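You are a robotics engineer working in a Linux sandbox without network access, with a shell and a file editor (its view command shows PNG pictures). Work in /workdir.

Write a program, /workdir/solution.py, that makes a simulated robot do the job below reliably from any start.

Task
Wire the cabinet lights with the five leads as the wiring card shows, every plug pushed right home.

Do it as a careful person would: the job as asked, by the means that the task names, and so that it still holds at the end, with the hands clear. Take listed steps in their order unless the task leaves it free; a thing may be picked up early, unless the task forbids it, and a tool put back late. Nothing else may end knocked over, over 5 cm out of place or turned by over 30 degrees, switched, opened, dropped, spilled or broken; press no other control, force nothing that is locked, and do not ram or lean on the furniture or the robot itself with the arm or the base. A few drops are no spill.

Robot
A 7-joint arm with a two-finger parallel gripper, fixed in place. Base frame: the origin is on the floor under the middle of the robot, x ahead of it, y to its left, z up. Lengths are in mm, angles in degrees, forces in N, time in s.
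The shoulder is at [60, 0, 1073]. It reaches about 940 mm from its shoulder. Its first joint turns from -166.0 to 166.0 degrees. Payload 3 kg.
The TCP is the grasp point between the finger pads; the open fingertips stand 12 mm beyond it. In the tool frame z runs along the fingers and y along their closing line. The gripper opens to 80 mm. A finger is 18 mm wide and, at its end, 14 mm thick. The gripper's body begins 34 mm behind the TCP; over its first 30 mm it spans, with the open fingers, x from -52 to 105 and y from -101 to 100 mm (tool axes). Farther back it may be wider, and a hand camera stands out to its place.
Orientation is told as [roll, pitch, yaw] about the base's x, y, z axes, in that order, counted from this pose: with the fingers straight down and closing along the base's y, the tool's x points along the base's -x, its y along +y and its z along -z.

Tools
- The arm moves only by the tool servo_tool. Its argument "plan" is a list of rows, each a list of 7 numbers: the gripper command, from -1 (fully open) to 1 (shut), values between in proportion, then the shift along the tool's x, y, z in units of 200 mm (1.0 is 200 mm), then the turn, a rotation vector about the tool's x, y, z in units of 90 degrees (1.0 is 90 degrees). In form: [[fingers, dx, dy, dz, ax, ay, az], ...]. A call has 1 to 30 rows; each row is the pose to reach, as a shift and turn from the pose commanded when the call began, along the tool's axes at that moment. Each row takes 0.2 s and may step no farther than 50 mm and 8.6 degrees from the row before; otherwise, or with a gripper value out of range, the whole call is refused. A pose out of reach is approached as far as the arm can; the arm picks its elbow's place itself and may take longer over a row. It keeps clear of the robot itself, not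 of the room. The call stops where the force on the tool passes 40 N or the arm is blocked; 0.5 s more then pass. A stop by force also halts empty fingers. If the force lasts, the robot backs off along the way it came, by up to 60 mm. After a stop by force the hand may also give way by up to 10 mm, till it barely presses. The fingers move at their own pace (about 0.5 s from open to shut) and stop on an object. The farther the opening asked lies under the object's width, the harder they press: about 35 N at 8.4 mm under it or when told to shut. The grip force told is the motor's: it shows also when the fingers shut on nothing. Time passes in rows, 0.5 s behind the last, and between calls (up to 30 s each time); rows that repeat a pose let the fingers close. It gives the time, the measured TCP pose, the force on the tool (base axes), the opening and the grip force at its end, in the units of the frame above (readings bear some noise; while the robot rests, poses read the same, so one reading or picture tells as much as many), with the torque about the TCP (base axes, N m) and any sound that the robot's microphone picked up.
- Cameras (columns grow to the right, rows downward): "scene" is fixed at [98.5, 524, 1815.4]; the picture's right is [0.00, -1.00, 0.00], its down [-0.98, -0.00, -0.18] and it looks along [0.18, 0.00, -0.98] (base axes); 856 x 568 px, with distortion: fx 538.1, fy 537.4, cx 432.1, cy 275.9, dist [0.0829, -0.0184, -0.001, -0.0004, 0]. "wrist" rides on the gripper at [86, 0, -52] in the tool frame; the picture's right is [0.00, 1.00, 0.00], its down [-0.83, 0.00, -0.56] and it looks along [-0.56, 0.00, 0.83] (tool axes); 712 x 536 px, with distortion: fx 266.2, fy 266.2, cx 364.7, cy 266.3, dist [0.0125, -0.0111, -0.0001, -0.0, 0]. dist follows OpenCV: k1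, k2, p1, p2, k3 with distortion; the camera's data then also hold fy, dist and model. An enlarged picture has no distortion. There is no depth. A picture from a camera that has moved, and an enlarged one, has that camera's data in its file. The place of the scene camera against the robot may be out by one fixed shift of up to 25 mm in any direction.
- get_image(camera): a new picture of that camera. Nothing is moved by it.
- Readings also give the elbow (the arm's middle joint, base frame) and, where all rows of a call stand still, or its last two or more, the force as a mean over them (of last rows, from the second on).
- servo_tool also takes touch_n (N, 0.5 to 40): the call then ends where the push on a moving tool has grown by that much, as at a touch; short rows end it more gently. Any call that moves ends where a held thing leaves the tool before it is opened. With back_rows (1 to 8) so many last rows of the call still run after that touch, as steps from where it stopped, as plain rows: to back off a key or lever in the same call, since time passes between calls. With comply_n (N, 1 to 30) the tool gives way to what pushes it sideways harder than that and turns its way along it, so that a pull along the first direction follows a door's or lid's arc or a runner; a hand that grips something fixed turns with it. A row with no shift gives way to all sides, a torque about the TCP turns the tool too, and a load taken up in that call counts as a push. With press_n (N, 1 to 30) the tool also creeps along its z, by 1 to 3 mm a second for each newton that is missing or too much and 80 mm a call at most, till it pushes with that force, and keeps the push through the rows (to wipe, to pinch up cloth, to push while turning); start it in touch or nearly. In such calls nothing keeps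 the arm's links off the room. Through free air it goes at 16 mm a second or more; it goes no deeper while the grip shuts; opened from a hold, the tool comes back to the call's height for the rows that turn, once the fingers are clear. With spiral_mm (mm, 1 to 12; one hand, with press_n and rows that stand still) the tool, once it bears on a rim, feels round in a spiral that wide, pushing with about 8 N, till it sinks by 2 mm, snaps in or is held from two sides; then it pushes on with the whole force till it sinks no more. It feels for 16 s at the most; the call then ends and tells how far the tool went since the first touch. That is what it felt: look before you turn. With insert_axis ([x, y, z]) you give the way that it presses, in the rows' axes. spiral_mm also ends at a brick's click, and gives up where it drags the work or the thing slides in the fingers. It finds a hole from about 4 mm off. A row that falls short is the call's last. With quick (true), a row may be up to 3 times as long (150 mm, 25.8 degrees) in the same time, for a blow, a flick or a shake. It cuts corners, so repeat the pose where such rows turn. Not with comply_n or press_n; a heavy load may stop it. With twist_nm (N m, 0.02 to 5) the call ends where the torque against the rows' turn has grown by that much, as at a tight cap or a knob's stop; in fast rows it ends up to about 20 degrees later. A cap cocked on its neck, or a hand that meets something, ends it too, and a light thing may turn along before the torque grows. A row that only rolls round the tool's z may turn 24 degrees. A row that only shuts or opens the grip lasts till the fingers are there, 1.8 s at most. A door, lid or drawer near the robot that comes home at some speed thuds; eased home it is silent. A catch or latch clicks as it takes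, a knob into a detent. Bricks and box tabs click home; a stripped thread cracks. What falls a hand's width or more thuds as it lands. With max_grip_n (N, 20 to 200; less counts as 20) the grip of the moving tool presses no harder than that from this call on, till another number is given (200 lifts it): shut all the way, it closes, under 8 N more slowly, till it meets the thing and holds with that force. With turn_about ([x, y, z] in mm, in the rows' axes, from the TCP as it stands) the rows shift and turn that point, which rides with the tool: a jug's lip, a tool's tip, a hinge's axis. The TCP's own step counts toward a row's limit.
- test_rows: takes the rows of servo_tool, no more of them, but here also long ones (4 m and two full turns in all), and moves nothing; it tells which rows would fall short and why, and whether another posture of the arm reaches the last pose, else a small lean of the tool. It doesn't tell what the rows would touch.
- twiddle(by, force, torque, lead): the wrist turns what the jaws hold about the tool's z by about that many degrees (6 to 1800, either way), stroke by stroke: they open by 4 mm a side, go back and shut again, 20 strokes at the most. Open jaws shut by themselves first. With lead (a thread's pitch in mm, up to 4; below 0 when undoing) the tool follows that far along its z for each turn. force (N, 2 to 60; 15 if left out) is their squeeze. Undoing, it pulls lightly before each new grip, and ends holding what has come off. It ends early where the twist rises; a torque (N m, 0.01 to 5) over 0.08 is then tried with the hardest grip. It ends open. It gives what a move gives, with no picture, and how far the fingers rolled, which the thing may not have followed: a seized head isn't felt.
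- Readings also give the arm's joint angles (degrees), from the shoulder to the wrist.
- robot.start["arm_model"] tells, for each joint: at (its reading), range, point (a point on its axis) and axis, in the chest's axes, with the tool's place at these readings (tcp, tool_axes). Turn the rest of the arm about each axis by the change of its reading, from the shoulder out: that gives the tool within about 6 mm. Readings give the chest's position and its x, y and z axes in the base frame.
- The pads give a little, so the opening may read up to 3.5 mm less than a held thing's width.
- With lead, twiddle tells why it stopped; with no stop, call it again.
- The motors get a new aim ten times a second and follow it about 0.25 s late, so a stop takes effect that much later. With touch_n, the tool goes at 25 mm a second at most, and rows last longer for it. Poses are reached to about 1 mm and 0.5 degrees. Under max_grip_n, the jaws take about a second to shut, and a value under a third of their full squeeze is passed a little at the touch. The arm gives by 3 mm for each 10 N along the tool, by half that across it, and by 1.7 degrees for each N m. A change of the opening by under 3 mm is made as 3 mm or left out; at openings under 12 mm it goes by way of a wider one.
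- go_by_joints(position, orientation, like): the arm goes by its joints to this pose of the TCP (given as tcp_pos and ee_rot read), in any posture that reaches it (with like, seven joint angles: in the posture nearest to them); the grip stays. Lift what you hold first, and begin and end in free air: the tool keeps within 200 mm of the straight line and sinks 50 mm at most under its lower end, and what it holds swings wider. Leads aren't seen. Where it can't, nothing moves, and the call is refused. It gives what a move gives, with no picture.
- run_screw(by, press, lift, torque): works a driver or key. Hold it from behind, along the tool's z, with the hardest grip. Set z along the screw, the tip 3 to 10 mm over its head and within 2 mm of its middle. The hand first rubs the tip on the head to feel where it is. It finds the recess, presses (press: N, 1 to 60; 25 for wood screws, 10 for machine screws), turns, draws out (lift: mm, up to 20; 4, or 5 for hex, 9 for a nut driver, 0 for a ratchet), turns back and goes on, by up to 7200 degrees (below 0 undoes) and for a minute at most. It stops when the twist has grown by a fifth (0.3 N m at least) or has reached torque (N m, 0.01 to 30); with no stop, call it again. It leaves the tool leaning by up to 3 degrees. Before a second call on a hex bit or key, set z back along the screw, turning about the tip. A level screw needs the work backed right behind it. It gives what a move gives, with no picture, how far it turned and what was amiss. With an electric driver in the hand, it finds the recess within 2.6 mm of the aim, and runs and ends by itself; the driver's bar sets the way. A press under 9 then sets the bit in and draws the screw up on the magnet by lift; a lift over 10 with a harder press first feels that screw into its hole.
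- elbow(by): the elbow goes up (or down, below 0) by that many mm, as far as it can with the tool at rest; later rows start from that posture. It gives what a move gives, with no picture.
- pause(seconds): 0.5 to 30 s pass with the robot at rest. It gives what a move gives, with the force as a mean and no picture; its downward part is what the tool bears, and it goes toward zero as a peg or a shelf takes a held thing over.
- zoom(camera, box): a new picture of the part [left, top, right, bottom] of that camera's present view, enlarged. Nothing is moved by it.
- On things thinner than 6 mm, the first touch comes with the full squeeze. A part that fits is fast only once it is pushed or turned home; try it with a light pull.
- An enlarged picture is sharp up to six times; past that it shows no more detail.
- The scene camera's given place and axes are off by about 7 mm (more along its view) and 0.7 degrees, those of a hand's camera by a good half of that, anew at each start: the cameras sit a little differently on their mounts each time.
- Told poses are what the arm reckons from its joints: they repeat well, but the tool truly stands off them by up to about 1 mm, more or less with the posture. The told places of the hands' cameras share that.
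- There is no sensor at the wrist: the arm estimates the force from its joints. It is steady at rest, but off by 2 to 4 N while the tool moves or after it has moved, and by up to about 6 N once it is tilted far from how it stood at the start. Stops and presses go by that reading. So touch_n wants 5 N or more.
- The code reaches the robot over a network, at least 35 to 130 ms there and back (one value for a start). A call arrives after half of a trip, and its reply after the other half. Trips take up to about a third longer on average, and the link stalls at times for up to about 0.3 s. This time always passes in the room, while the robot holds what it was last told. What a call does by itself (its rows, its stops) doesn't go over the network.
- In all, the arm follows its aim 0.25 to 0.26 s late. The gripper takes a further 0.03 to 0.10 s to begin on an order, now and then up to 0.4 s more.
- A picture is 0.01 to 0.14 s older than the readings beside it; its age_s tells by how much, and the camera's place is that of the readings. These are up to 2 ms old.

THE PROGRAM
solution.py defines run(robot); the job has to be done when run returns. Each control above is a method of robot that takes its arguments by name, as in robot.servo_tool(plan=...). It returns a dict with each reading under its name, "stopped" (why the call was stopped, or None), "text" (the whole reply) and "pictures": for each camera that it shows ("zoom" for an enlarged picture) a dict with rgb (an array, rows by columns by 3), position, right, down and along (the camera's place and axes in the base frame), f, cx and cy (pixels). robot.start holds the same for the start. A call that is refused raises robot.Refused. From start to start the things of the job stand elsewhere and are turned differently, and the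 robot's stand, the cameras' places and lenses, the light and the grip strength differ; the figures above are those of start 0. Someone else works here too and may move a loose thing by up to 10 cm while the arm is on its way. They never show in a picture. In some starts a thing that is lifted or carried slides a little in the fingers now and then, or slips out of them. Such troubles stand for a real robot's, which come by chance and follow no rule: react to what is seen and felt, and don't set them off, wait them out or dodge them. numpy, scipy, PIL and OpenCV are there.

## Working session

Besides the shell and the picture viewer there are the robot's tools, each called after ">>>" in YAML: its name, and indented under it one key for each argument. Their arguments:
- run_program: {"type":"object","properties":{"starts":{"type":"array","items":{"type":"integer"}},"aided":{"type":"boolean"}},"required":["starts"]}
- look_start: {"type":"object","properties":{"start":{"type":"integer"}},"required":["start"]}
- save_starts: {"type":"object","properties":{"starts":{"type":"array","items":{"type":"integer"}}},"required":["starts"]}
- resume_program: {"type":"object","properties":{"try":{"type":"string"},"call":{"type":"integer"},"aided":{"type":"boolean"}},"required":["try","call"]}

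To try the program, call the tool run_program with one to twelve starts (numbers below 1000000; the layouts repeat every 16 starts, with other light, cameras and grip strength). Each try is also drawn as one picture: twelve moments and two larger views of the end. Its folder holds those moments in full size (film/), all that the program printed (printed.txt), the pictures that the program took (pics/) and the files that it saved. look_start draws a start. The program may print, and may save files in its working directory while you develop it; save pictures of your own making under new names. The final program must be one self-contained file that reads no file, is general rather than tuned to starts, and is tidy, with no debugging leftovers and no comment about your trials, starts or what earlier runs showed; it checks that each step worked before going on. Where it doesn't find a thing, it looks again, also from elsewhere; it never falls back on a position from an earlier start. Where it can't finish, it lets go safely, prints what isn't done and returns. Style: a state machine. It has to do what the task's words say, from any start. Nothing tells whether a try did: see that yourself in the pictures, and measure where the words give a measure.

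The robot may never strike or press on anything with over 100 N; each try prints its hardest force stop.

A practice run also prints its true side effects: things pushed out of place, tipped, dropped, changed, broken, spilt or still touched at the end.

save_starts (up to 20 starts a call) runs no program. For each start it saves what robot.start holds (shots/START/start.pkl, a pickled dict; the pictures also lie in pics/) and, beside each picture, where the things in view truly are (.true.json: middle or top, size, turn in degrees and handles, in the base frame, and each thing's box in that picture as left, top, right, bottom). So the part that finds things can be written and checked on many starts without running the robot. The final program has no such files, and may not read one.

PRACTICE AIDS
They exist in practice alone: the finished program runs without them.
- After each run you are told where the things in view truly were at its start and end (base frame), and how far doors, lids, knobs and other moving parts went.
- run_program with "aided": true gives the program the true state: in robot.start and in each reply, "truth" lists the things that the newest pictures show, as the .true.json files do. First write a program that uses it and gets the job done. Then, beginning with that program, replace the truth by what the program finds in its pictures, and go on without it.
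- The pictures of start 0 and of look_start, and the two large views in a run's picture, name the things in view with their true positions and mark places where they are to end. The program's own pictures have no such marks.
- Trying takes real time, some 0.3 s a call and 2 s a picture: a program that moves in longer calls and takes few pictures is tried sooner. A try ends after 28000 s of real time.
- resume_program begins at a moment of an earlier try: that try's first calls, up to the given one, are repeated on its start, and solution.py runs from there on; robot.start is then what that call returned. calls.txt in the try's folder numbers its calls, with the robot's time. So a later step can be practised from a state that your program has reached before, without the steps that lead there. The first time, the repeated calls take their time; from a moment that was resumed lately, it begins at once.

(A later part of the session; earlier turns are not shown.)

View /workdir/dev/a.png

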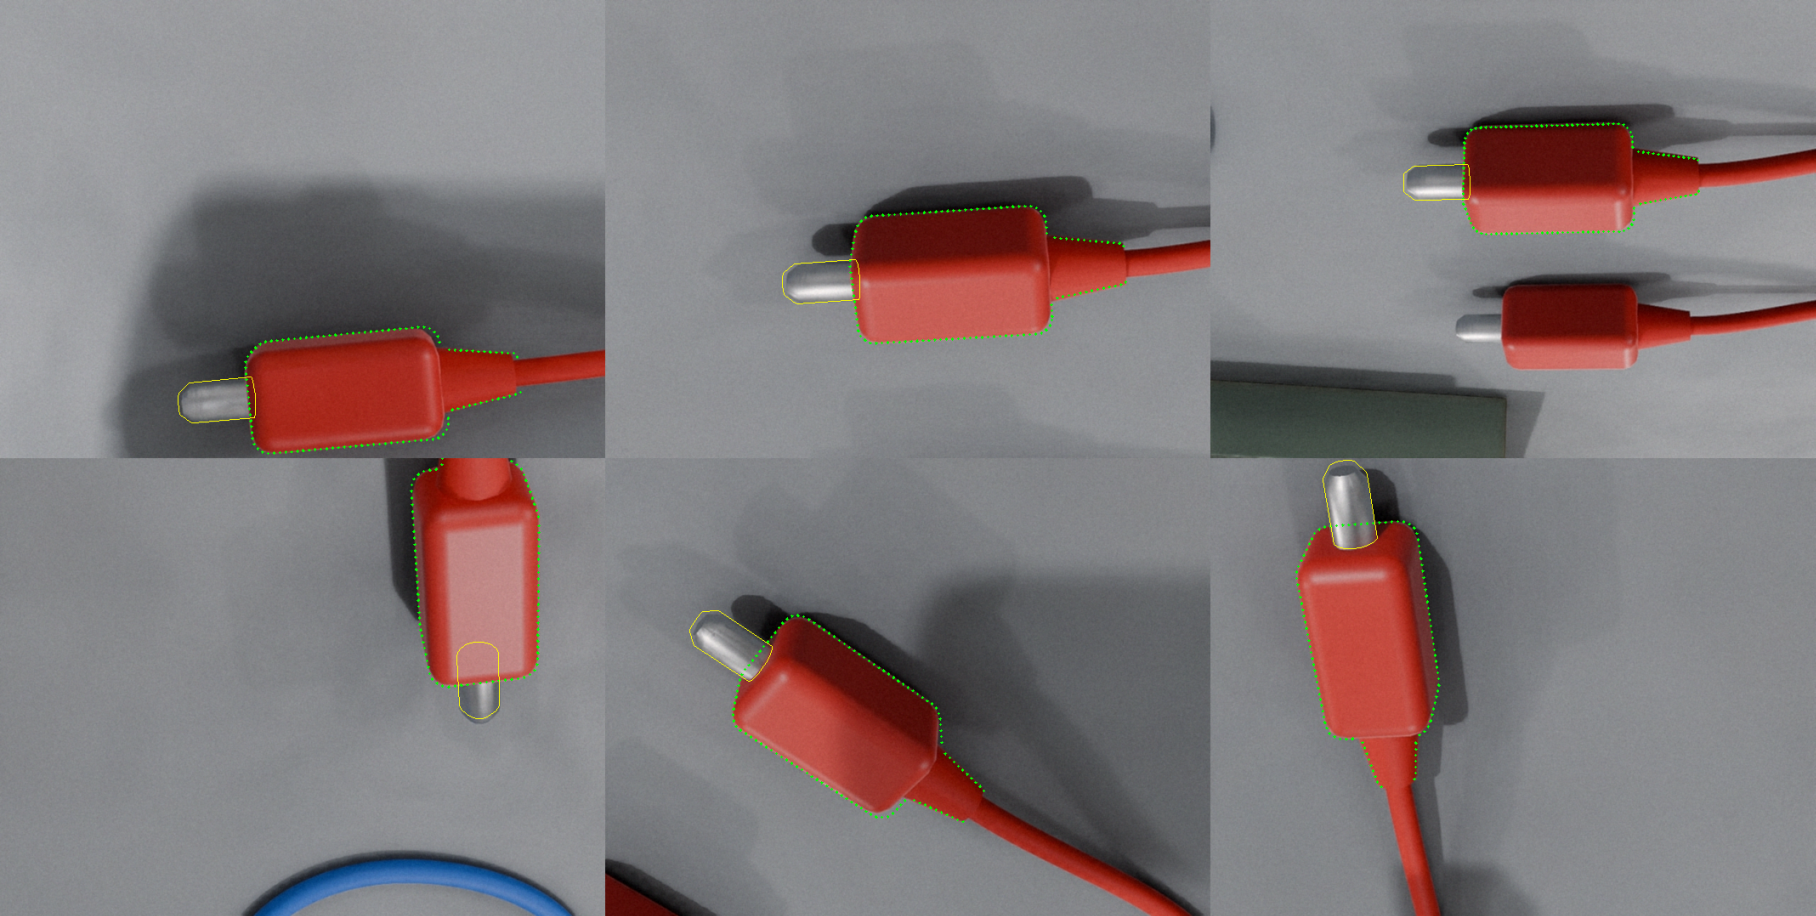

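```bash
cd /workdir && ls . src dev runs && cat src/10_core.py src/20_board.py
```

```text
.:
dev
pics
runs
shots
solution.py
src
start0

dev:
a.png
b.png
base.py
exp_survey.py
lib.py
sheet.py
t1.py
t2.py
t3.py
t4.py
t5.py
t6.py
t7.py
util.py
x0.npy

runs:
002_start1
003_start0
004_start0
005_start0
006_start0
008_start13
008_start14
008_start7
008_start8

src:
10_core.py
20_board.py
30_plugs.py
40_leads.py
50_arm.py
"""Wire the cabinet lights: red, blue and three white leads, as the wiring card shows."""
import itertools
import math

import cv2
import numpy as np
from scipy import ndimage
from scipy.optimize import least_squares
from scipy.spatial import cKDTree
from scipy.spatial.transform import Rotation

UP = np.array([0.0, 0.0, 1.0])
FINGERS_DOWN = np.diag([-1.0, 1.0, -1.0])
SHOULDER = np.array([60.0, 0.0, 1073.0])

# The kit, in the board's frame: the origin is the driver's socket, x runs along the row of
# sockets, y into the sockets and z up.
SOCKETS = {'driver OUT': 0.0, 'dimmer IN': 80.0, 'dimmer OUT': 120.0, 'splitter IN': 193.0,
           'splitter A': 231.0, 'splitter B': 269.0, 'splitter C': 307.0,
           'light A': 385.0, 'light B': 465.0, 'light C': 545.0}
WIRING = [('red', 'driver OUT', 'dimmer IN'), ('blue', 'dimmer OUT', 'splitter IN'),
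          ('white', 'splitter A', 'light A'), ('white', 'splitter B', 'light B'),
          ('white', 'splitter C', 'light C')]
TABLE_Z = -33.0
BOARD_BOX = ((-125.0, -2.0, TABLE_Z), (615.0, 148.0, -15.0))
MODULE_BOXES = [((-90.0, 0.0, -15.0), (30.0, 50.0, 15.0)), ((60.0, 0.0, -15.0), (140.0, 50.0, 15.0)),
                ((170.0, 0.0, -15.0), (330.0, 50.0, 15.0))]
for _x in (385.0, 465.0, 545.0):
    MODULE_BOXES += [((_x - 15, 0.0, -15.0), (_x + 15, 28.0, 15.0)),
                     ((_x - 35, 24.0, -15.0), (_x + 35, 93.0, 18.0))]
BENCH_HEIGHT = 740.0  # only aims the first look; the sockets then give the true height


class Trouble(Exception):
    """A step did not work out."""


# ---------------------------------------------------------------------------------- geometry

def unit(v):
    return v / max(np.linalg.norm(v), 1e-9)


def wrap(degrees):
    return (degrees + 180.0) % 360.0 - 180.0


def heading(v):
    return math.degrees(math.atan2(v[1], v[0]))


def level(degrees):
    """The level unit vector with this heading."""
    return np.array([math.cos(math.radians(degrees)), math.sin(math.radians(degrees)), 0.0])


def turn(vector):
    return Rotation.from_rotvec(vector, degrees=True).as_matrix()


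def turn_between(a, b):
    """The rotation vector, in a's own axes and in degrees, that takes frame a to frame b."""
    return Rotation.from_matrix(a.T @ b).as_rotvec(degrees=True)


def frame(yaw, pitch=0.0, roll=0.0):
    """Axes whose x has this heading and dips by pitch."""
    return Rotation.from_euler('xyz', [roll, pitch, yaw], degrees=True).as_matrix()


def box_corners(box):
    return np.array(list(itertools.product(*zip(*box))), float)


class Board:
    """The board's frame in the robot's base frame."""

    def __init__(self, origin, yaw):
        self.origin = np.array(origin, float)
        self.yaw = yaw  # heading of the way into the sockets
        self.axes = frame(yaw - 90.0)

    def world(self, points):
        return self.origin + np.asarray(points, float) @ self.axes.T

    def local(self, points):
        return (np.asarray(points, float) - self.origin) @ self.axes

    def socket(self, name):
        return self.world([SOCKETS[name], 0.0, 0.0])

    @property
    def table(self):
        return self.origin[2] + TABLE_Z


class View:
    """A picture with its camera; fix corrects the camera's told place and axes."""

    def __init__(self, picture, fix=None):
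        self.picture = picture
        self.rgb = picture['rgb']
        left, _, right = np.linalg.svd(np.array([picture['right'], picture['down'], picture['along']], float))
        self.axes = left @ right
        self.eye = np.array(picture['position'], float)
        if fix is not None:
            self.eye = self.eye + fix[:3] @ self.axes
            self.axes = turn(fix[3:]) @ self.axes
        self.f = picture['f']
        self.matrix = np.array([[self.f, 0, picture['cx']], [0, picture.get('fy') or self.f, picture['cy']], [0, 0, 1]])
        dist = picture.get('dist')
        self.dist = np.zeros(5) if dist is None else np.array(dist, float)

    def project(self, points):
        c = (np.asarray(points, float) - self.eye) @ self.axes.T
        depth = np.maximum(c[..., 2], 1e-3)
        x, y = c[..., 0] / depth, c[..., 1] / depth
        if self.dist.any():
            k1, k2, p1, p2, k3 = self.dist
            r2 = np.minimum(x * x + y * y, 4.0)
            gain = 1 + r2 * (k1 + r2 * (k2 + r2 * k3))
            x, y = (x * gain + 2 * p1 * x * y + p2 * (r2 + 2 * x * x),
                    y * gain + p1 * (r2 + 2 * y * y) + 2 * p2 * x * y)
        k = self.matrix
        return np.stack([k[0, 0] * x + k[0, 2], k[1, 1] * y + k[1, 2]], -1)

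    def rays(self, pixels):
        flat = cv2.undistortPoints(np.asarray(pixels, float).reshape(-1, 1, 2), self.matrix, self.dist)[:, 0]
        rays = np.c_[flat, np.ones(len(flat))] @ self.axes
        return (rays / np.linalg.norm(rays, axis=1, keepdims=True)).reshape(np.shape(pixels)[:-1] + (3,))

    def mm_per_pixel(self, point):
        return ((point - self.eye) @ self.axes[2]) / self.f

    def inside(self, pixels, margin=1):
        rows, cols = self.rgb.shape[:2]
        return ((pixels[..., 0] >= margin) & (pixels[..., 0] <= cols - 1 - margin)
                & (pixels[..., 1] >= margin) & (pixels[..., 1] <= rows - 1 - margin))

    def resample(self, points):
        """The colours seen at a grid of points, and which of the points are in the picture."""
        pixels = np.clip(self.project(points), -1e4, 1e4).astype(np.float32)
        colours = cv2.remap(self.rgb.astype(np.float32), pixels[..., 0], pixels[..., 1], cv2.INTER_LINEAR,
                            borderMode=cv2.BORDER_REPLICATE)
        return colours, self.inside(pixels)


def plane_grid(origin, across, down, xs, ys):
    return origin + xs[None, :, None] * across + ys[:, None, None] * down


def local_peaks(score, size, floor):
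    """Row and column of each local maximum over floor, the highest first."""
    rows, cols = np.nonzero((score == ndimage.maximum_filter(score, size)) & (score > floor))
    order = np.argsort(-score[rows, cols])
    return list(zip(rows[order], cols[order]))


# ------------------------------------------------------------------------- finding the board

def spot_board(view):
    """The board's rough place, from its green outline, and how well that fits."""
    step = 5.0
    xs, ys = np.arange(-900, 1500, step), np.arange(-1400, 1400, step)
    top = BENCH_HEIGHT - TABLE_Z + BOARD_BOX[1][2]
    colours, seen = view.resample(plane_grid(top * UP, level(0), level(90), xs, ys))
    if not seen.any():
        return None, 0.0
    red, green, blue = np.moveaxis(cv2.GaussianBlur(colours, (0, 0), 0.8), -1, 0)
    tint = (green - (red + blue) / 2) / ((red + green + blue) / 3 + 15)
    tint = (np.clip((tint - np.median(tint[seen])) / 0.06, 0, 1) * seen).astype(np.float32)
    reach = np.arange(-420, 421, step)
    middle = np.mean(BOARD_BOX, axis=0)
    near = np.hypot(*np.meshgrid(xs - SHOULDER[0], ys - SHOULDER[1])) < 1000
    best = (0.0, None)
    for yaw in range(-180, 180, 3):
        local = plane_grid(np.zeros(3), level(0), level(90), reach, reach) @ frame(yaw - 90.0) + middle

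        def within(box, margin=0.0):
            return np.all((local[..., :2] > np.array(box[0][:2]) - margin)
                          & (local[..., :2] < np.array(box[1][:2]) + margin), -1)

        paint = within(BOARD_BOX) & ~np.any([within(box) for box in MODULE_BOXES], 0)
        rest = within(BOARD_BOX, 35.0) & ~paint
        kernel = (paint / paint.sum() - rest / rest.sum()).astype(np.float32)
        score = cv2.filter2D(tint, -1, kernel, borderType=cv2.BORDER_CONSTANT)
        facing = np.add.outer((ys - SHOULDER[1]) * level(yaw)[1], (xs - SHOULDER[0]) * level(yaw)[0]) > 150
        score = score * (near & facing)
        row, col = np.unravel_index(score.argmax(), score.shape)
        if score[row, col] > best[0]:
            origin = np.array([xs[col], ys[row], 0.0]) - frame(yaw - 90.0) @ middle
            origin[2] = BENCH_HEIGHT - TABLE_Z
            best = (float(score[row, col]), Board(origin, float(yaw)))
    return best[1], best[0]


def dark_spots(view, board, xs, zs, floor=0.22):
    """Round dark spots on the plane of the sockets, the clearest first, as points on that plane."""
    step = xs[1] - xs[0]
    colours, seen = view.resample(plane_grid(board.origin, board.axes[:, 0], UP, xs, zs))
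    shade = np.log(colours.mean(2) + 8)
    x, z = np.meshgrid(*[np.arange(-6.5, 6.51, step)] * 2)
    radius, angle = np.hypot(x, z), np.arctan2(z, x)

    def mean_over(mask):
        return cv2.filter2D(shade, -1, (mask / mask.sum()).astype(np.float32))

    rim = (radius > 4) & (radius < 6.2)
    sides = np.array([mean_over(rim & (np.cos(angle - k * np.pi / 3) > 0.85)) for k in range(6)])
    sides -= mean_over(radius < 2.9)
    score, weakest = sides.mean(0), sides.min(0)
    seen = ndimage.minimum_filter(seen, int(12 / step), mode='constant')
    spots = []
    for i, j in local_peaks(score, int(6 / step), floor):
        if seen[i, j] and weakest[i, j] > max(floor, 0.5 * score[i, j]):
            fine = [(a - c) / min(2 * (a - 2 * b + c), -1e-9) for a, b, c in (score[i, j - 1:j + 2], score[i - 1:i + 2, j])]
            spots.append(board.world([xs[j] + fine[0] * step, 0.0, zs[i] + fine[1] * step]))
    return spots


def spot_socket(view, board, name, within):
    """Where the view shows this socket's hole on the plane of the sockets, or None."""
    span = np.arange(-within - 7, within + 7.01, 0.25)
    expected = board.socket(name)
    spots = [p for p in dark_spots(view, board, SOCKETS[name] + span, span) if np.linalg.norm(p - expected) < within]
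    return spots[0] if spots else None


def match_sockets(view, rough):
    """The board's place from the pattern of its holes in one view, or None."""
    spots = dark_spots(view, rough, np.arange(-130, 680, 0.5), np.arange(-90, 90, 0.5))[:60]
    if len(spots) < 6:
        return None
    spots = np.array(spots)
    pixels, along = view.project(spots), rough.local(spots)[:, 0]
    rays = spots - view.eye
    rays /= -rays[:, 2:]
    offsets = np.array(list(SOCKETS.values()))
    row = offsets[:, None] * np.array([1.0, 0.0, 0.0])
    tree, best = cKDTree(pixels), (0.0, None)
    for a, b in itertools.combinations(offsets, 2):
        if b - a < 220:
            continue
        for i, j in itertools.product(np.nonzero(abs(along - a) < 90)[0], np.nonzero(abs(along - b) < 90)[0]):
            span = rays[j] - rays[i]
            drop = (b - a) / max(np.linalg.norm(span), 1e-6)
            board = Board(view.eye + rays[i] * drop - a * unit(span), heading(span) + 90.0)
            if abs(wrap(board.yaw - rough.yaw)) < 12 and np.linalg.norm(board.origin - rough.origin) < 150:
                miss = tree.query(view.project(board.world(row)))[0] * view.mm_per_pixel(board.world(row[5]))
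                score = np.clip(1 - (miss / 3.0) ** 2, 0, None).sum()
                if score > best[0]:
                    best = (score, board)
    return best[1] if best[0] > 6.5 else None


def adjust(pictures, board):
    """The board's place and the hand camera's correction that fit the holes in all the pictures."""
    fix = np.zeros(6)
    for within in (13.0, 4.0):
        sightings = []
        for picture in pictures:
            view = View(picture, fix)
            found = {name: spot_socket(view, board, name, within) for name in SOCKETS
                     if unit(board.socket(name) - view.eye) @ board.axes[:, 1] > 0.45}
            found = {name: spot for name, spot in found.items() if spot is not None}
            if found:
                spots = np.array(list(found.values()))
                sightings.append((picture, [[SOCKETS[name], 0, 0] for name in found], view.project(spots),
                                  view.mm_per_pixel(spots)[:, None]))
        if len(sightings) < 4:
            raise Trouble('too few views show the sockets')

        def misses(x):
            trial = Board(x[:3], x[3])
            return np.concatenate([((View(picture, x[4:]).project(trial.world(local)) - pixels) * scale).ravel()
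                                   for picture, local, pixels, scale in sightings] + [x[4:7] / 15, x[7:] / 3])

        result = least_squares(misses, np.r_[board.origin, board.yaw, fix], loss='cauchy', f_scale=0.7 if within < 5 else 2.0)
        board, fix = Board(result.x[:3], result.x[3]), result.x[4:]
    return board, fix, float(np.percentile(abs(result.fun), 80))
```

```bash
cd /workdir && cat src/30_plugs.py src/40_leads.py
```

```text
# -------------------------------------------------------------------------------------- plugs

# A plug's frame: the origin is the middle of its body, x points out along the pin.
BODY_HALF = np.array([13.0, 7.0, 7.0])
PIN_TIP = np.array([23.0, 0.0, 0.0])
TAIL = np.array([-23.0, 0.0, 0.0])
CABLE_RADIUS = 1.7


def _rings(*rings):
    angles = np.arange(16) * np.pi / 8
    return np.concatenate([np.c_[np.full(16, x), r * np.cos(angles), r * np.sin(angles)] for x, r in rings])


def _rounded_box(half, radius):
    octant = np.array([unit(np.array(v, float)) for v in itertools.product(range(5), repeat=3) if sum(v) == 4])
    return np.concatenate([(half - radius + radius * octant) * sign for sign in itertools.product((-1, 1), repeat=3)])


BODY = _rounded_box(BODY_HALF, 2.2)
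SLEEVE = _rings((-13.0, 4.2), (-23.0, 2.7))
PIN = _rings((13.0, 2.75), (21.5, 2.75), (23.0, 1.6))
STUB = _rings((-23.0, CABLE_RADIUS), (-29.0, CABLE_RADIUS))


class Plug:
    def __init__(self, colour, middle, axes, score=0.0, socket=None):
        self.colour, self.middle, self.axes = colour, np.array(middle, float), axes
        self.score, self.socket = score, socket

    def point(self, local):
        return self.middle + np.asarray(local, float) @ self.axes.T

    @property
    def yaw(self):
        return heading(self.axes[:, 0])

    @property
    def dip(self):
        return -math.degrees(math.asin(np.clip(self.axes[2, 0], -1, 1)))

    def moved(self, shift, spin):
        """Shifted, and turned about its middle; both are given in its own axes."""
        return Plug(self.colour, self.point(shift), self.axes @ turn(spin), self.score, self.socket)

    def same_as(self, other, within=5.0):
        return (self.colour == other.colour and np.linalg.norm(self.middle - other.middle) < within
                and self.axes[:, 0] @ other.axes[:, 0] > 0.9)


def strength(rgb, colour):
    """A measure that is high on a lead of this colour and drops at its edge."""
    red, green, blue = np.moveaxis(rgb.astype(np.float32), -1, 0)
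    if colour == 'red':
        return (red - green) / (red + green + 25)
    if colour == 'blue':
        return (blue - red) / (blue + red + 25)
    return np.log((red + green + blue + 3 * np.minimum(np.minimum(red, green), blue)) / 6 + 12)


def paint(mask, pixels, value=1):
    """Fills the convex hull of the pixels."""
    hull = cv2.convexHull(np.round(np.clip(pixels, -2e4, 2e4) * 16).astype(np.int32))
    cv2.fillConvexPoly(mask, hull, value, shift=4)
    return mask


def disc(radius):
    return cv2.getStructuringElement(cv2.MORPH_ELLIPSE, (2 * round(radius) + 1,) * 2)


def outline(view, plug, spacing=0.8):
    """Points of the plug, in its own frame, that make its outline in a view, with the outward normals."""
    scale = view.mm_per_pixel(plug.middle)
    hulls = []
    for part in (BODY, SLEEVE, PIN, STUB):
        pixels = view.project(plug.point(part))
        order = cv2.convexHull(pixels.astype(np.float32), returnPoints=False)[:, 0]
        sides = np.roll(pixels[order], -1, 0) - pixels[order]
        lengths = np.linalg.norm(sides, axis=1) + 1e-9
        hulls.append((part[order], pixels[order], np.c_[sides[:, 1], -sides[:, 0]] / lengths[:, None], lengths))
    points, normals = [], []
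    for k, (corners, pixels, outward, lengths) in enumerate(hulls[:2]):
        ends = np.r_[0, np.cumsum(lengths)]
        at = np.arange(spacing / 2, ends[-1] * scale, spacing) / scale
        side = np.minimum(np.searchsorted(ends, at) - 1, len(lengths) - 1)
        share = ((at - ends[side]) / lengths[side])[:, None]
        following = (side + 1) % len(lengths)
        here = pixels[side] + share * (pixels[following] - pixels[side])
        free = np.ones(len(at), bool)
        for j, (_, others, their_outward, _) in enumerate(hulls):
            if j != k and (j != 2 or plug.colour == 'white'):
                free &= np.max(((here[:, None] - others) * their_outward).sum(2), axis=1) * scale > 0.4
        points.append((corners[side] + share * (corners[following] - corners[side]))[free])
        normals.append(outward[side][free])
    return np.concatenate(points), np.concatenate(normals)


class Edges:
    """The slopes of one colour's strength in a view."""

    def __init__(self, view, colour, near):
        self.view = view
        self.scale = view.mm_per_pixel(near)
        image = strength(cv2.GaussianBlur(view.rgb.astype(np.float32), (0, 0), max(0.7, 0.12 / self.scale)), colour)
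        self.image = image.astype(np.float32)
        self.full = 0.2 if colour == 'white' else 0.16

    def drop(self, pixels, normals, across=0.35):
        """How much the strength drops outward over these pixels; 1 is a clear edge."""
        half = normals * max(across / self.scale, 1.2)
        inner, outer = (cv2.remap(self.image, *np.moveaxis((pixels + side * half).astype(np.float32), -1, 0),
                                  cv2.INTER_LINEAR, borderMode=cv2.BORDER_REPLICATE) for side in (-1, 1))
        return (inner - outer) / self.full * self.view.inside(pixels, 3)

    def find(self, pixels, normals, reach):
        """For each pixel the best edge along its normal: how many mm out, and how clear it is."""
        offsets = np.linspace(-reach, reach, 61)
        drops = self.drop(pixels[:, None] + normals[:, None] * (offsets / self.scale)[:, None], normals[:, None])
        clear = np.maximum(drops, 0)
        best = np.argmax(clear / (1 + 0.35 * clear) * np.exp(-0.7 * (offsets / reach) ** 2), axis=1)
        return offsets[best], np.clip(drops[np.arange(len(best)), best], 0, 1)


def fit_plug(edges, plug, spread, reaches, shown=None):
    """Moves a plug until its outline lies on the edges in the views.

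    spread tells how far it may be off: mm along its axes and degrees about them. shown picks the
    outline's points that nothing hides. The score is the share of the outline that lies on an edge.
    """
    x = np.zeros(6)
    spread = np.array(spread, float)
    for reach in reaches:
        now = plug.moved(x[:3], x[3:])
        slopes, misses, weights = [], [], []
        for edge in edges:
            points, normals = outline(edge.view, now)
            keep = edge.view.inside(edge.view.project(now.point(points)), 3)
            if shown is not None:
                keep &= shown(now.point(points))
            if keep.sum() < 8:
                continue
            points, normals = points[keep], normals[keep]
            pixels = edge.view.project(now.point(points))
            miss, clear = edge.find(pixels, normals, reach)
            nudged = [plug.moved(*np.split(x + 0.05 * change, 2)).point(points) for change in np.eye(6)]
            slopes.append(((edge.view.project(np.array(nudged)) - pixels) * normals).sum(2).T * edge.scale / 0.05)
            misses.append(miss)
            weights.append(clear)
        if not slopes:
            return Plug(plug.colour, plug.middle, plug.axes, 0.0)
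        slopes, misses, weights = np.concatenate(slopes), np.concatenate(misses), np.concatenate(weights)
        change = np.zeros(6)
        for _ in range(6):
            left = misses - slopes @ change
            trust = weights / (1 + (left / (0.22 * reach)) ** 2) ** 2 / 0.3 ** 2
            change = np.linalg.solve((slopes.T * trust) @ slopes + np.diag(spread ** -2),
                                     (slopes.T * trust) @ misses - x / spread ** 2)
        x += change
    fitted = plug.moved(x[:3], x[3:])
    fitted.score = float(np.mean(weights * (abs(misses - slopes @ change) < 0.35)))
    return fitted


class Map:
    """Views from one place, levelled into one picture of the table, with each colour's leads as 0 to 1."""

    def __init__(self, views, board, low, high, step):
        self.board, self.step = board, step
        self.height = board.table + 2.0
        xs, ys = np.arange(low[0], high[0], step), np.arange(high[1], low[1], -step)
        grid = plane_grid(board.world([0, 0, TABLE_Z + 2.0]), board.axes[:, 0], board.axes[:, 1], xs, ys)
        eye = board.local(views[0].eye)
        rgb = np.zeros(grid.shape, np.float32)
        self.view = View(dict(rgb=rgb, position=views[0].eye, right=board.axes[:, 0], down=-board.axes[:, 1], along=-UP,
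                              f=(views[0].eye[2] - self.height) / step,
                              cx=(eye[0] - low[0]) / step, cy=(high[1] - eye[1]) / step))
        covered = np.zeros(grid.shape[:2], np.uint8)
        for box in [BOARD_BOX] + MODULE_BOXES:
            paint(covered, self.view.project(board.world(box_corners(box))))
        covered = ndimage.binary_dilation(covered, iterations=max(1, round(1.5 / step)))
        self.leads = {colour: np.zeros(covered.shape, np.float32) for colour in ('red', 'blue', 'white')}
        self.ridges = np.zeros(covered.shape, np.float32)
        depth = np.zeros(covered.shape)
        for view in views:
            colours, seen = view.resample(grid)
            seen &= ~self._behind_fingers(view, grid)
            inward = ndimage.distance_transform_edt(np.pad(seen, 1))[1:-1, 1:-1]
            use, depth = inward > depth, np.maximum(inward, depth)
            if not (seen & ~covered).any():
                continue
            colours = cv2.GaussianBlur(colours, (0, 0), 0.6)
            rgb[use] = colours[use]
            above = {colour: self._above_table(strength(colours, colour), seen & ~covered) for colour in self.leads}
            for colour in ('red', 'blue'):
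                self.leads[colour][use] = np.clip((above[colour] - 0.06) / 0.2, 0, 1)[use]
            self.leads['white'][use] = np.clip((above['white'] - 0.03) / 0.22, 0, 1)[use]
            thin = cv2.morphologyEx(above['white'], cv2.MORPH_TOPHAT, disc(4.0 / step))
            self.ridges[use] = np.clip((thin - 0.06) / 0.22, 0, 1)[use]
        self.hidden = covered | (depth == 0)
        for image in (self.leads['white'], self.ridges):
            image *= 1 - np.maximum(self.leads['red'], self.leads['blue'])
        for image in (*self.leads.values(), self.ridges):
            image[self.hidden] = 0

    @staticmethod
    def _behind_fingers(view, grid):
        c = (grid - view.eye) @ view.axes.T
        return c[..., 1] > 0.30 * c[..., 2]

    def _above_table(self, image, table):
        """The image less its local median over the open table."""
        skip = max(1, round(2.0 / self.step))
        coarse, known = image[::skip, ::skip], table[::skip, ::skip]
        middle = float(np.median(image[table]))
        coarse = np.clip((coarse - middle) * 128 + 128.5, 0, 255).astype(np.uint8)
        rough = cv2.medianBlur(np.where(known, coarse, 128).astype(np.uint8), 27)
        nearest = ndimage.distance_transform_edt(~known, return_distances=False, return_indices=True)
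        ground = cv2.medianBlur(np.where(known, coarse, rough[tuple(nearest)]), 27).astype(np.float32)
        return image - middle - (cv2.resize(ground, image.shape[::-1], interpolation=cv2.INTER_LINEAR) - 128) / 128

    def place(self, pixels, height=None):
        rays = self.view.rays(pixels)
        return self.view.eye + rays * (((height or self.height) - self.view.eye[2]) / rays[..., 2:])

    def shape_of(self, plug, parts=(BODY, SLEEVE, PIN)):
        mask = np.zeros(self.hidden.shape, np.uint8)
        for part in parts:
            paint(mask, self.view.project(plug.point(part)))
        return mask > 0

    def _template(self, plug, centre, half):
        """What the map should show of a plug about the pixel centre, and how much each pixel counts."""
        def drawn(*parts):
            mask = np.zeros((6 * half + 3,) * 2, np.uint8)
            for part in parts:
                paint(mask, (self.view.project(plug.point(part)) - centre + half) * 3 + 1, 255)
            return cv2.resize(mask, (2 * half + 1,) * 2, interpolation=cv2.INTER_AREA).astype(np.float32) / 255

        solid, pin = drawn(BODY, SLEEVE, STUB), drawn(PIN)
        body = drawn(BODY)
        near = ndimage.distance_transform_edt(np.maximum(drawn(BODY, SLEEVE), pin) < 0.5) * self.step < 4.0
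        weight = (near | (solid > 0.5)) * (1.6 - 0.9 * body) * np.where(solid > 0.1, 1.0, 0.6)
        if plug.colour == 'white':
            solid = np.maximum(solid, 0.35 * pin)
        return solid, (weight / weight.sum()).astype(np.float32)

    def _match(self, colour, seed, yaws):
        """For each heading, the plug near the pixel seed that fits the map best."""
        half, slack = round(44 / self.step), round(10 / self.step)
        size = 2 * (half + slack) + 1
        image = cv2.getRectSubPix(self.leads[colour], (size, size), seed)
        shown = cv2.getRectSubPix((~self.hidden).astype(np.float32), (size, size), seed)
        height = self.board.table + BODY_HALF[2]
        centre = np.array(seed)
        plugs = []
        for yaw in yaws:
            wanted, weight = self._template(Plug(colour, self.place(centre, height), frame(yaw)), centre, half)

            def total(values, kernel):
                return cv2.matchTemplate(values, kernel, cv2.TM_CCORR)

            misfit = (total(image * image, weight) - 2 * total(image, weight * wanted)
                      + total(shown, weight * wanted ** 2) + 0.25 * total(1 - shown, weight))
            row, col = np.unravel_index(misfit.argmin(), misfit.shape)
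            plugs.append(Plug(colour, self.place(centre + [col - slack, row - slack], height), frame(yaw),
                              1 - float(misfit[row, col]) / 0.3))
        return plugs

    def plugs(self, colour, known=(), most=8):
        """The plugs lying about, each as its two best readings: one for either way round."""
        mask = self.leads[colour] > 0.5
        for plug in known:
            mask &= ~ndimage.binary_dilation(self.shape_of(plug), iterations=round(2 / self.step))
        mask = ndimage.binary_closing(mask, iterations=max(1, round(1 / self.step)))
        found = []
        for _ in range(most + 6):
            depth = ndimage.distance_transform_edt(mask) * self.step
            if depth.max() < 4.5 or len(found) == most:
                break
            row, col = np.unravel_index(cv2.GaussianBlur(depth, (0, 0), 1.5 / self.step).argmax(), depth.shape)
            seed = (float(col), float(row))
            best = max(self._match(colour, seed, range(0, 360, 15)), key=lambda plug: plug.score)
            seed = tuple(self.view.project(best.middle))
            pair = sorted((max(self._match(colour, seed, best.yaw + flip + np.arange(-12, 13, 4)), key=lambda plug: plug.score)
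                           for flip in (0, 180)), key=lambda plug: -plug.score)
            shape = self.shape_of(pair[0], (BODY,))
            if pair[0].score > 0.35 and (mask & shape).sum() > 0.5 * shape.sum():
                found.append(pair)
                mask &= ~ndimage.binary_dilation(self.shape_of(pair[0]), iterations=max(1, round(1 / self.step)))
            mask[np.hypot(*np.ogrid[-row:mask.shape[0] - row, -col:mask.shape[1] - col]) * self.step < 5] = False
        return found


# -------------------------------------------------------------------------------------- leads

CABLE_LENGTH = {'red': 172.0, 'blue': 172.0, 'white': 318.0}


class Lead:
    """Two plugs and the cable from the first to the second, as it seems to lie on the table."""

    def __init__(self, plugs, cable, cost):
        self.plugs, self.cable, self.cost = plugs, cable, cost
        self.colour = plugs[0].colour

    @property
    def loose(self):
        return [plug for plug in self.plugs if plug.socket is None]

    def other(self, plug):
        return self.plugs[plug is self.plugs[0]]

    def cable_from(self, plug):
        return self.cable if plug is self.plugs[0] else self.cable[::-1]


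def trace(chart, gaps, start, ends):
    """Follows the cable from a plug's tail. For each of the ends that it can reach: the cost and the way."""
    stride, length = 3.0, CABLE_LENGTH[start.colour]

    def tail_of(plug):
        tail, beyond = chart.view.project(plug.point([TAIL, 1.2 * TAIL]))
        return tail, math.atan2(*(beyond - tail)[::-1])

    tails = [tail_of(plug) for plug in ends]
    tail, angle = tail_of(start)
    offsets = np.array(list(itertools.product((-3.0, 0.0, 3.0), repeat=2))) / chart.step
    points, angles, costs = tail + offsets, np.full(9, angle), 0.2 * (offsets ** 2).sum(1) * chart.step ** 2 / 9
    bends = np.radians([-45, -30, -20, -13, -8, -4, 0, 4, 8, 13, 20, 30, 45])
    bend_costs = 0.9 * np.log1p((bends / np.radians(20)) ** 2)
    history, best = [], {}
    for count in range(1, int(1.25 * length / stride)):
        parents = np.repeat(np.arange(len(points)), len(bends))
        angles = angles[parents] + np.tile(bends, len(points))
        costs = costs[parents] + np.tile(bend_costs, len(points))
        points = points[parents] + np.c_[np.cos(angles), np.sin(angles)] * stride / chart.step
        costs = costs + ndimage.map_coordinates(gaps, points.T[::-1], order=1, cval=1.0)
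        order = np.argsort(costs)
        cells = (np.round(points[order] * chart.step / 1.5).astype(np.int64) @ [1, 4096]) * 64 + np.round(angles[order] / 0.2).astype(int) % 32
        keep = order[np.sort(np.unique(cells, return_index=True)[1])[:700]]
        points, angles, costs = points[keep], angles[keep], costs[keep]
        history.append((points, parents[keep]))
        stretch = count * stride / length - 1
        for k, (tail, angle) in enumerate(tails):
            total = (costs + ((points - tail) ** 2).sum(1) * chart.step ** 2 / 8 + 3 * (1 + np.cos(angles - angle))
                     + (stretch / (0.04 if stretch > 0 else 0.07)) ** 2)
            if total.min() < best.get(k, (90.0,))[0]:
                best[k] = (float(total.min()), count, int(total.argmin()))
    ways = {}
    for k, (cost, count, index) in best.items():
        way = []
        for points, parents in history[count - 1::-1]:
            way.append(points[index])
            index = parents[index]
        ways[k] = (cost, chart.place(np.array(way[::-1])))
    return ways


def pairings(items):
    """Every way to split the items into pairs, with one left over if their number is odd."""
    if len(items) < 2:
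        yield []
        return
    if len(items) % 2:
        for item in items:
            yield from pairings([other for other in items if other != item])
        return
    for other in items[1:]:
        for rest in pairings([item for item in items[1:] if item != other]):
            yield [(items[0], other)] + rest


def find_leads(chart, seated, earlier):
    """The leads that the map shows, and the plugs that belong to none of them."""
    readings = {}
    for colour in chart.leads:
        mine = [plug for plug in seated if plug.colour == colour]
        missing = 2 * sum(wire[0] == colour for wire in WIRING) - len(mine)
        loose = sorted(chart.plugs(colour, seated, missing + 2) if missing else [], key=lambda pair: -pair[0].score)
        readings[colour] = [[plug] for plug in mine] + loose[:missing]
    bodies = np.zeros(chart.hidden.shape, bool)
    for options in itertools.chain(*readings.values()):
        bodies |= chart.shape_of(options[0], (BODY,))
    leads, strays = [], []
    for colour, groups in readings.items():
        others = np.max([lead for name, lead in chart.leads.items() if name != colour], axis=0)
        cables = np.maximum(chart.leads[colour], 0.8 * chart.ridges * (colour == 'white'))
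        gaps = 1.6 * (1 - np.clip(cv2.GaussianBlur(cables, (0, 0), 0.8 / chart.step) / 0.85, 0, 1))
        gaps = np.where(chart.hidden | bodies, 0.6, np.minimum(gaps, 1.6 - cv2.dilate(others, np.ones((3, 3)))))
        plugs = [(k, plug, 25 * (options[0].score - plug.score)) for k, options in enumerate(groups)
                 for plug in options if plug.score > options[0].score - 0.25]
        links = {}
        for k, plug, doubt in plugs:
            ends = [end for end in plugs if end[0] > k]
            for j, (cost, cable) in (trace(chart, gaps, plug, [end[1] for end in ends]) if ends else {}).items():
                other, their_doubt = ends[j][1:]
                cost += doubt + their_doubt
                for lead in earlier:
                    if any(a.same_as(plug) and b.same_as(other) for a, b in (lead.plugs, lead.plugs[::-1])):
                        cost -= 8.0
                if (k, ends[j][0]) not in links or cost < links[k, ends[j][0]].cost:
                    links[k, ends[j][0]] = Lead((plug, other), cable, cost)
        best = min(pairings(list(range(len(groups)))),
                   key=lambda pairs: sum(links[pair].cost if pair in links else 90.0 for pair in pairs))
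        best = [pair for pair in best if pair in links]
        leads += [links[pair] for pair in best]
        strays += [options[0] for k, options in enumerate(groups) if not any(k in pair for pair in best)]
    return leads, strays
```

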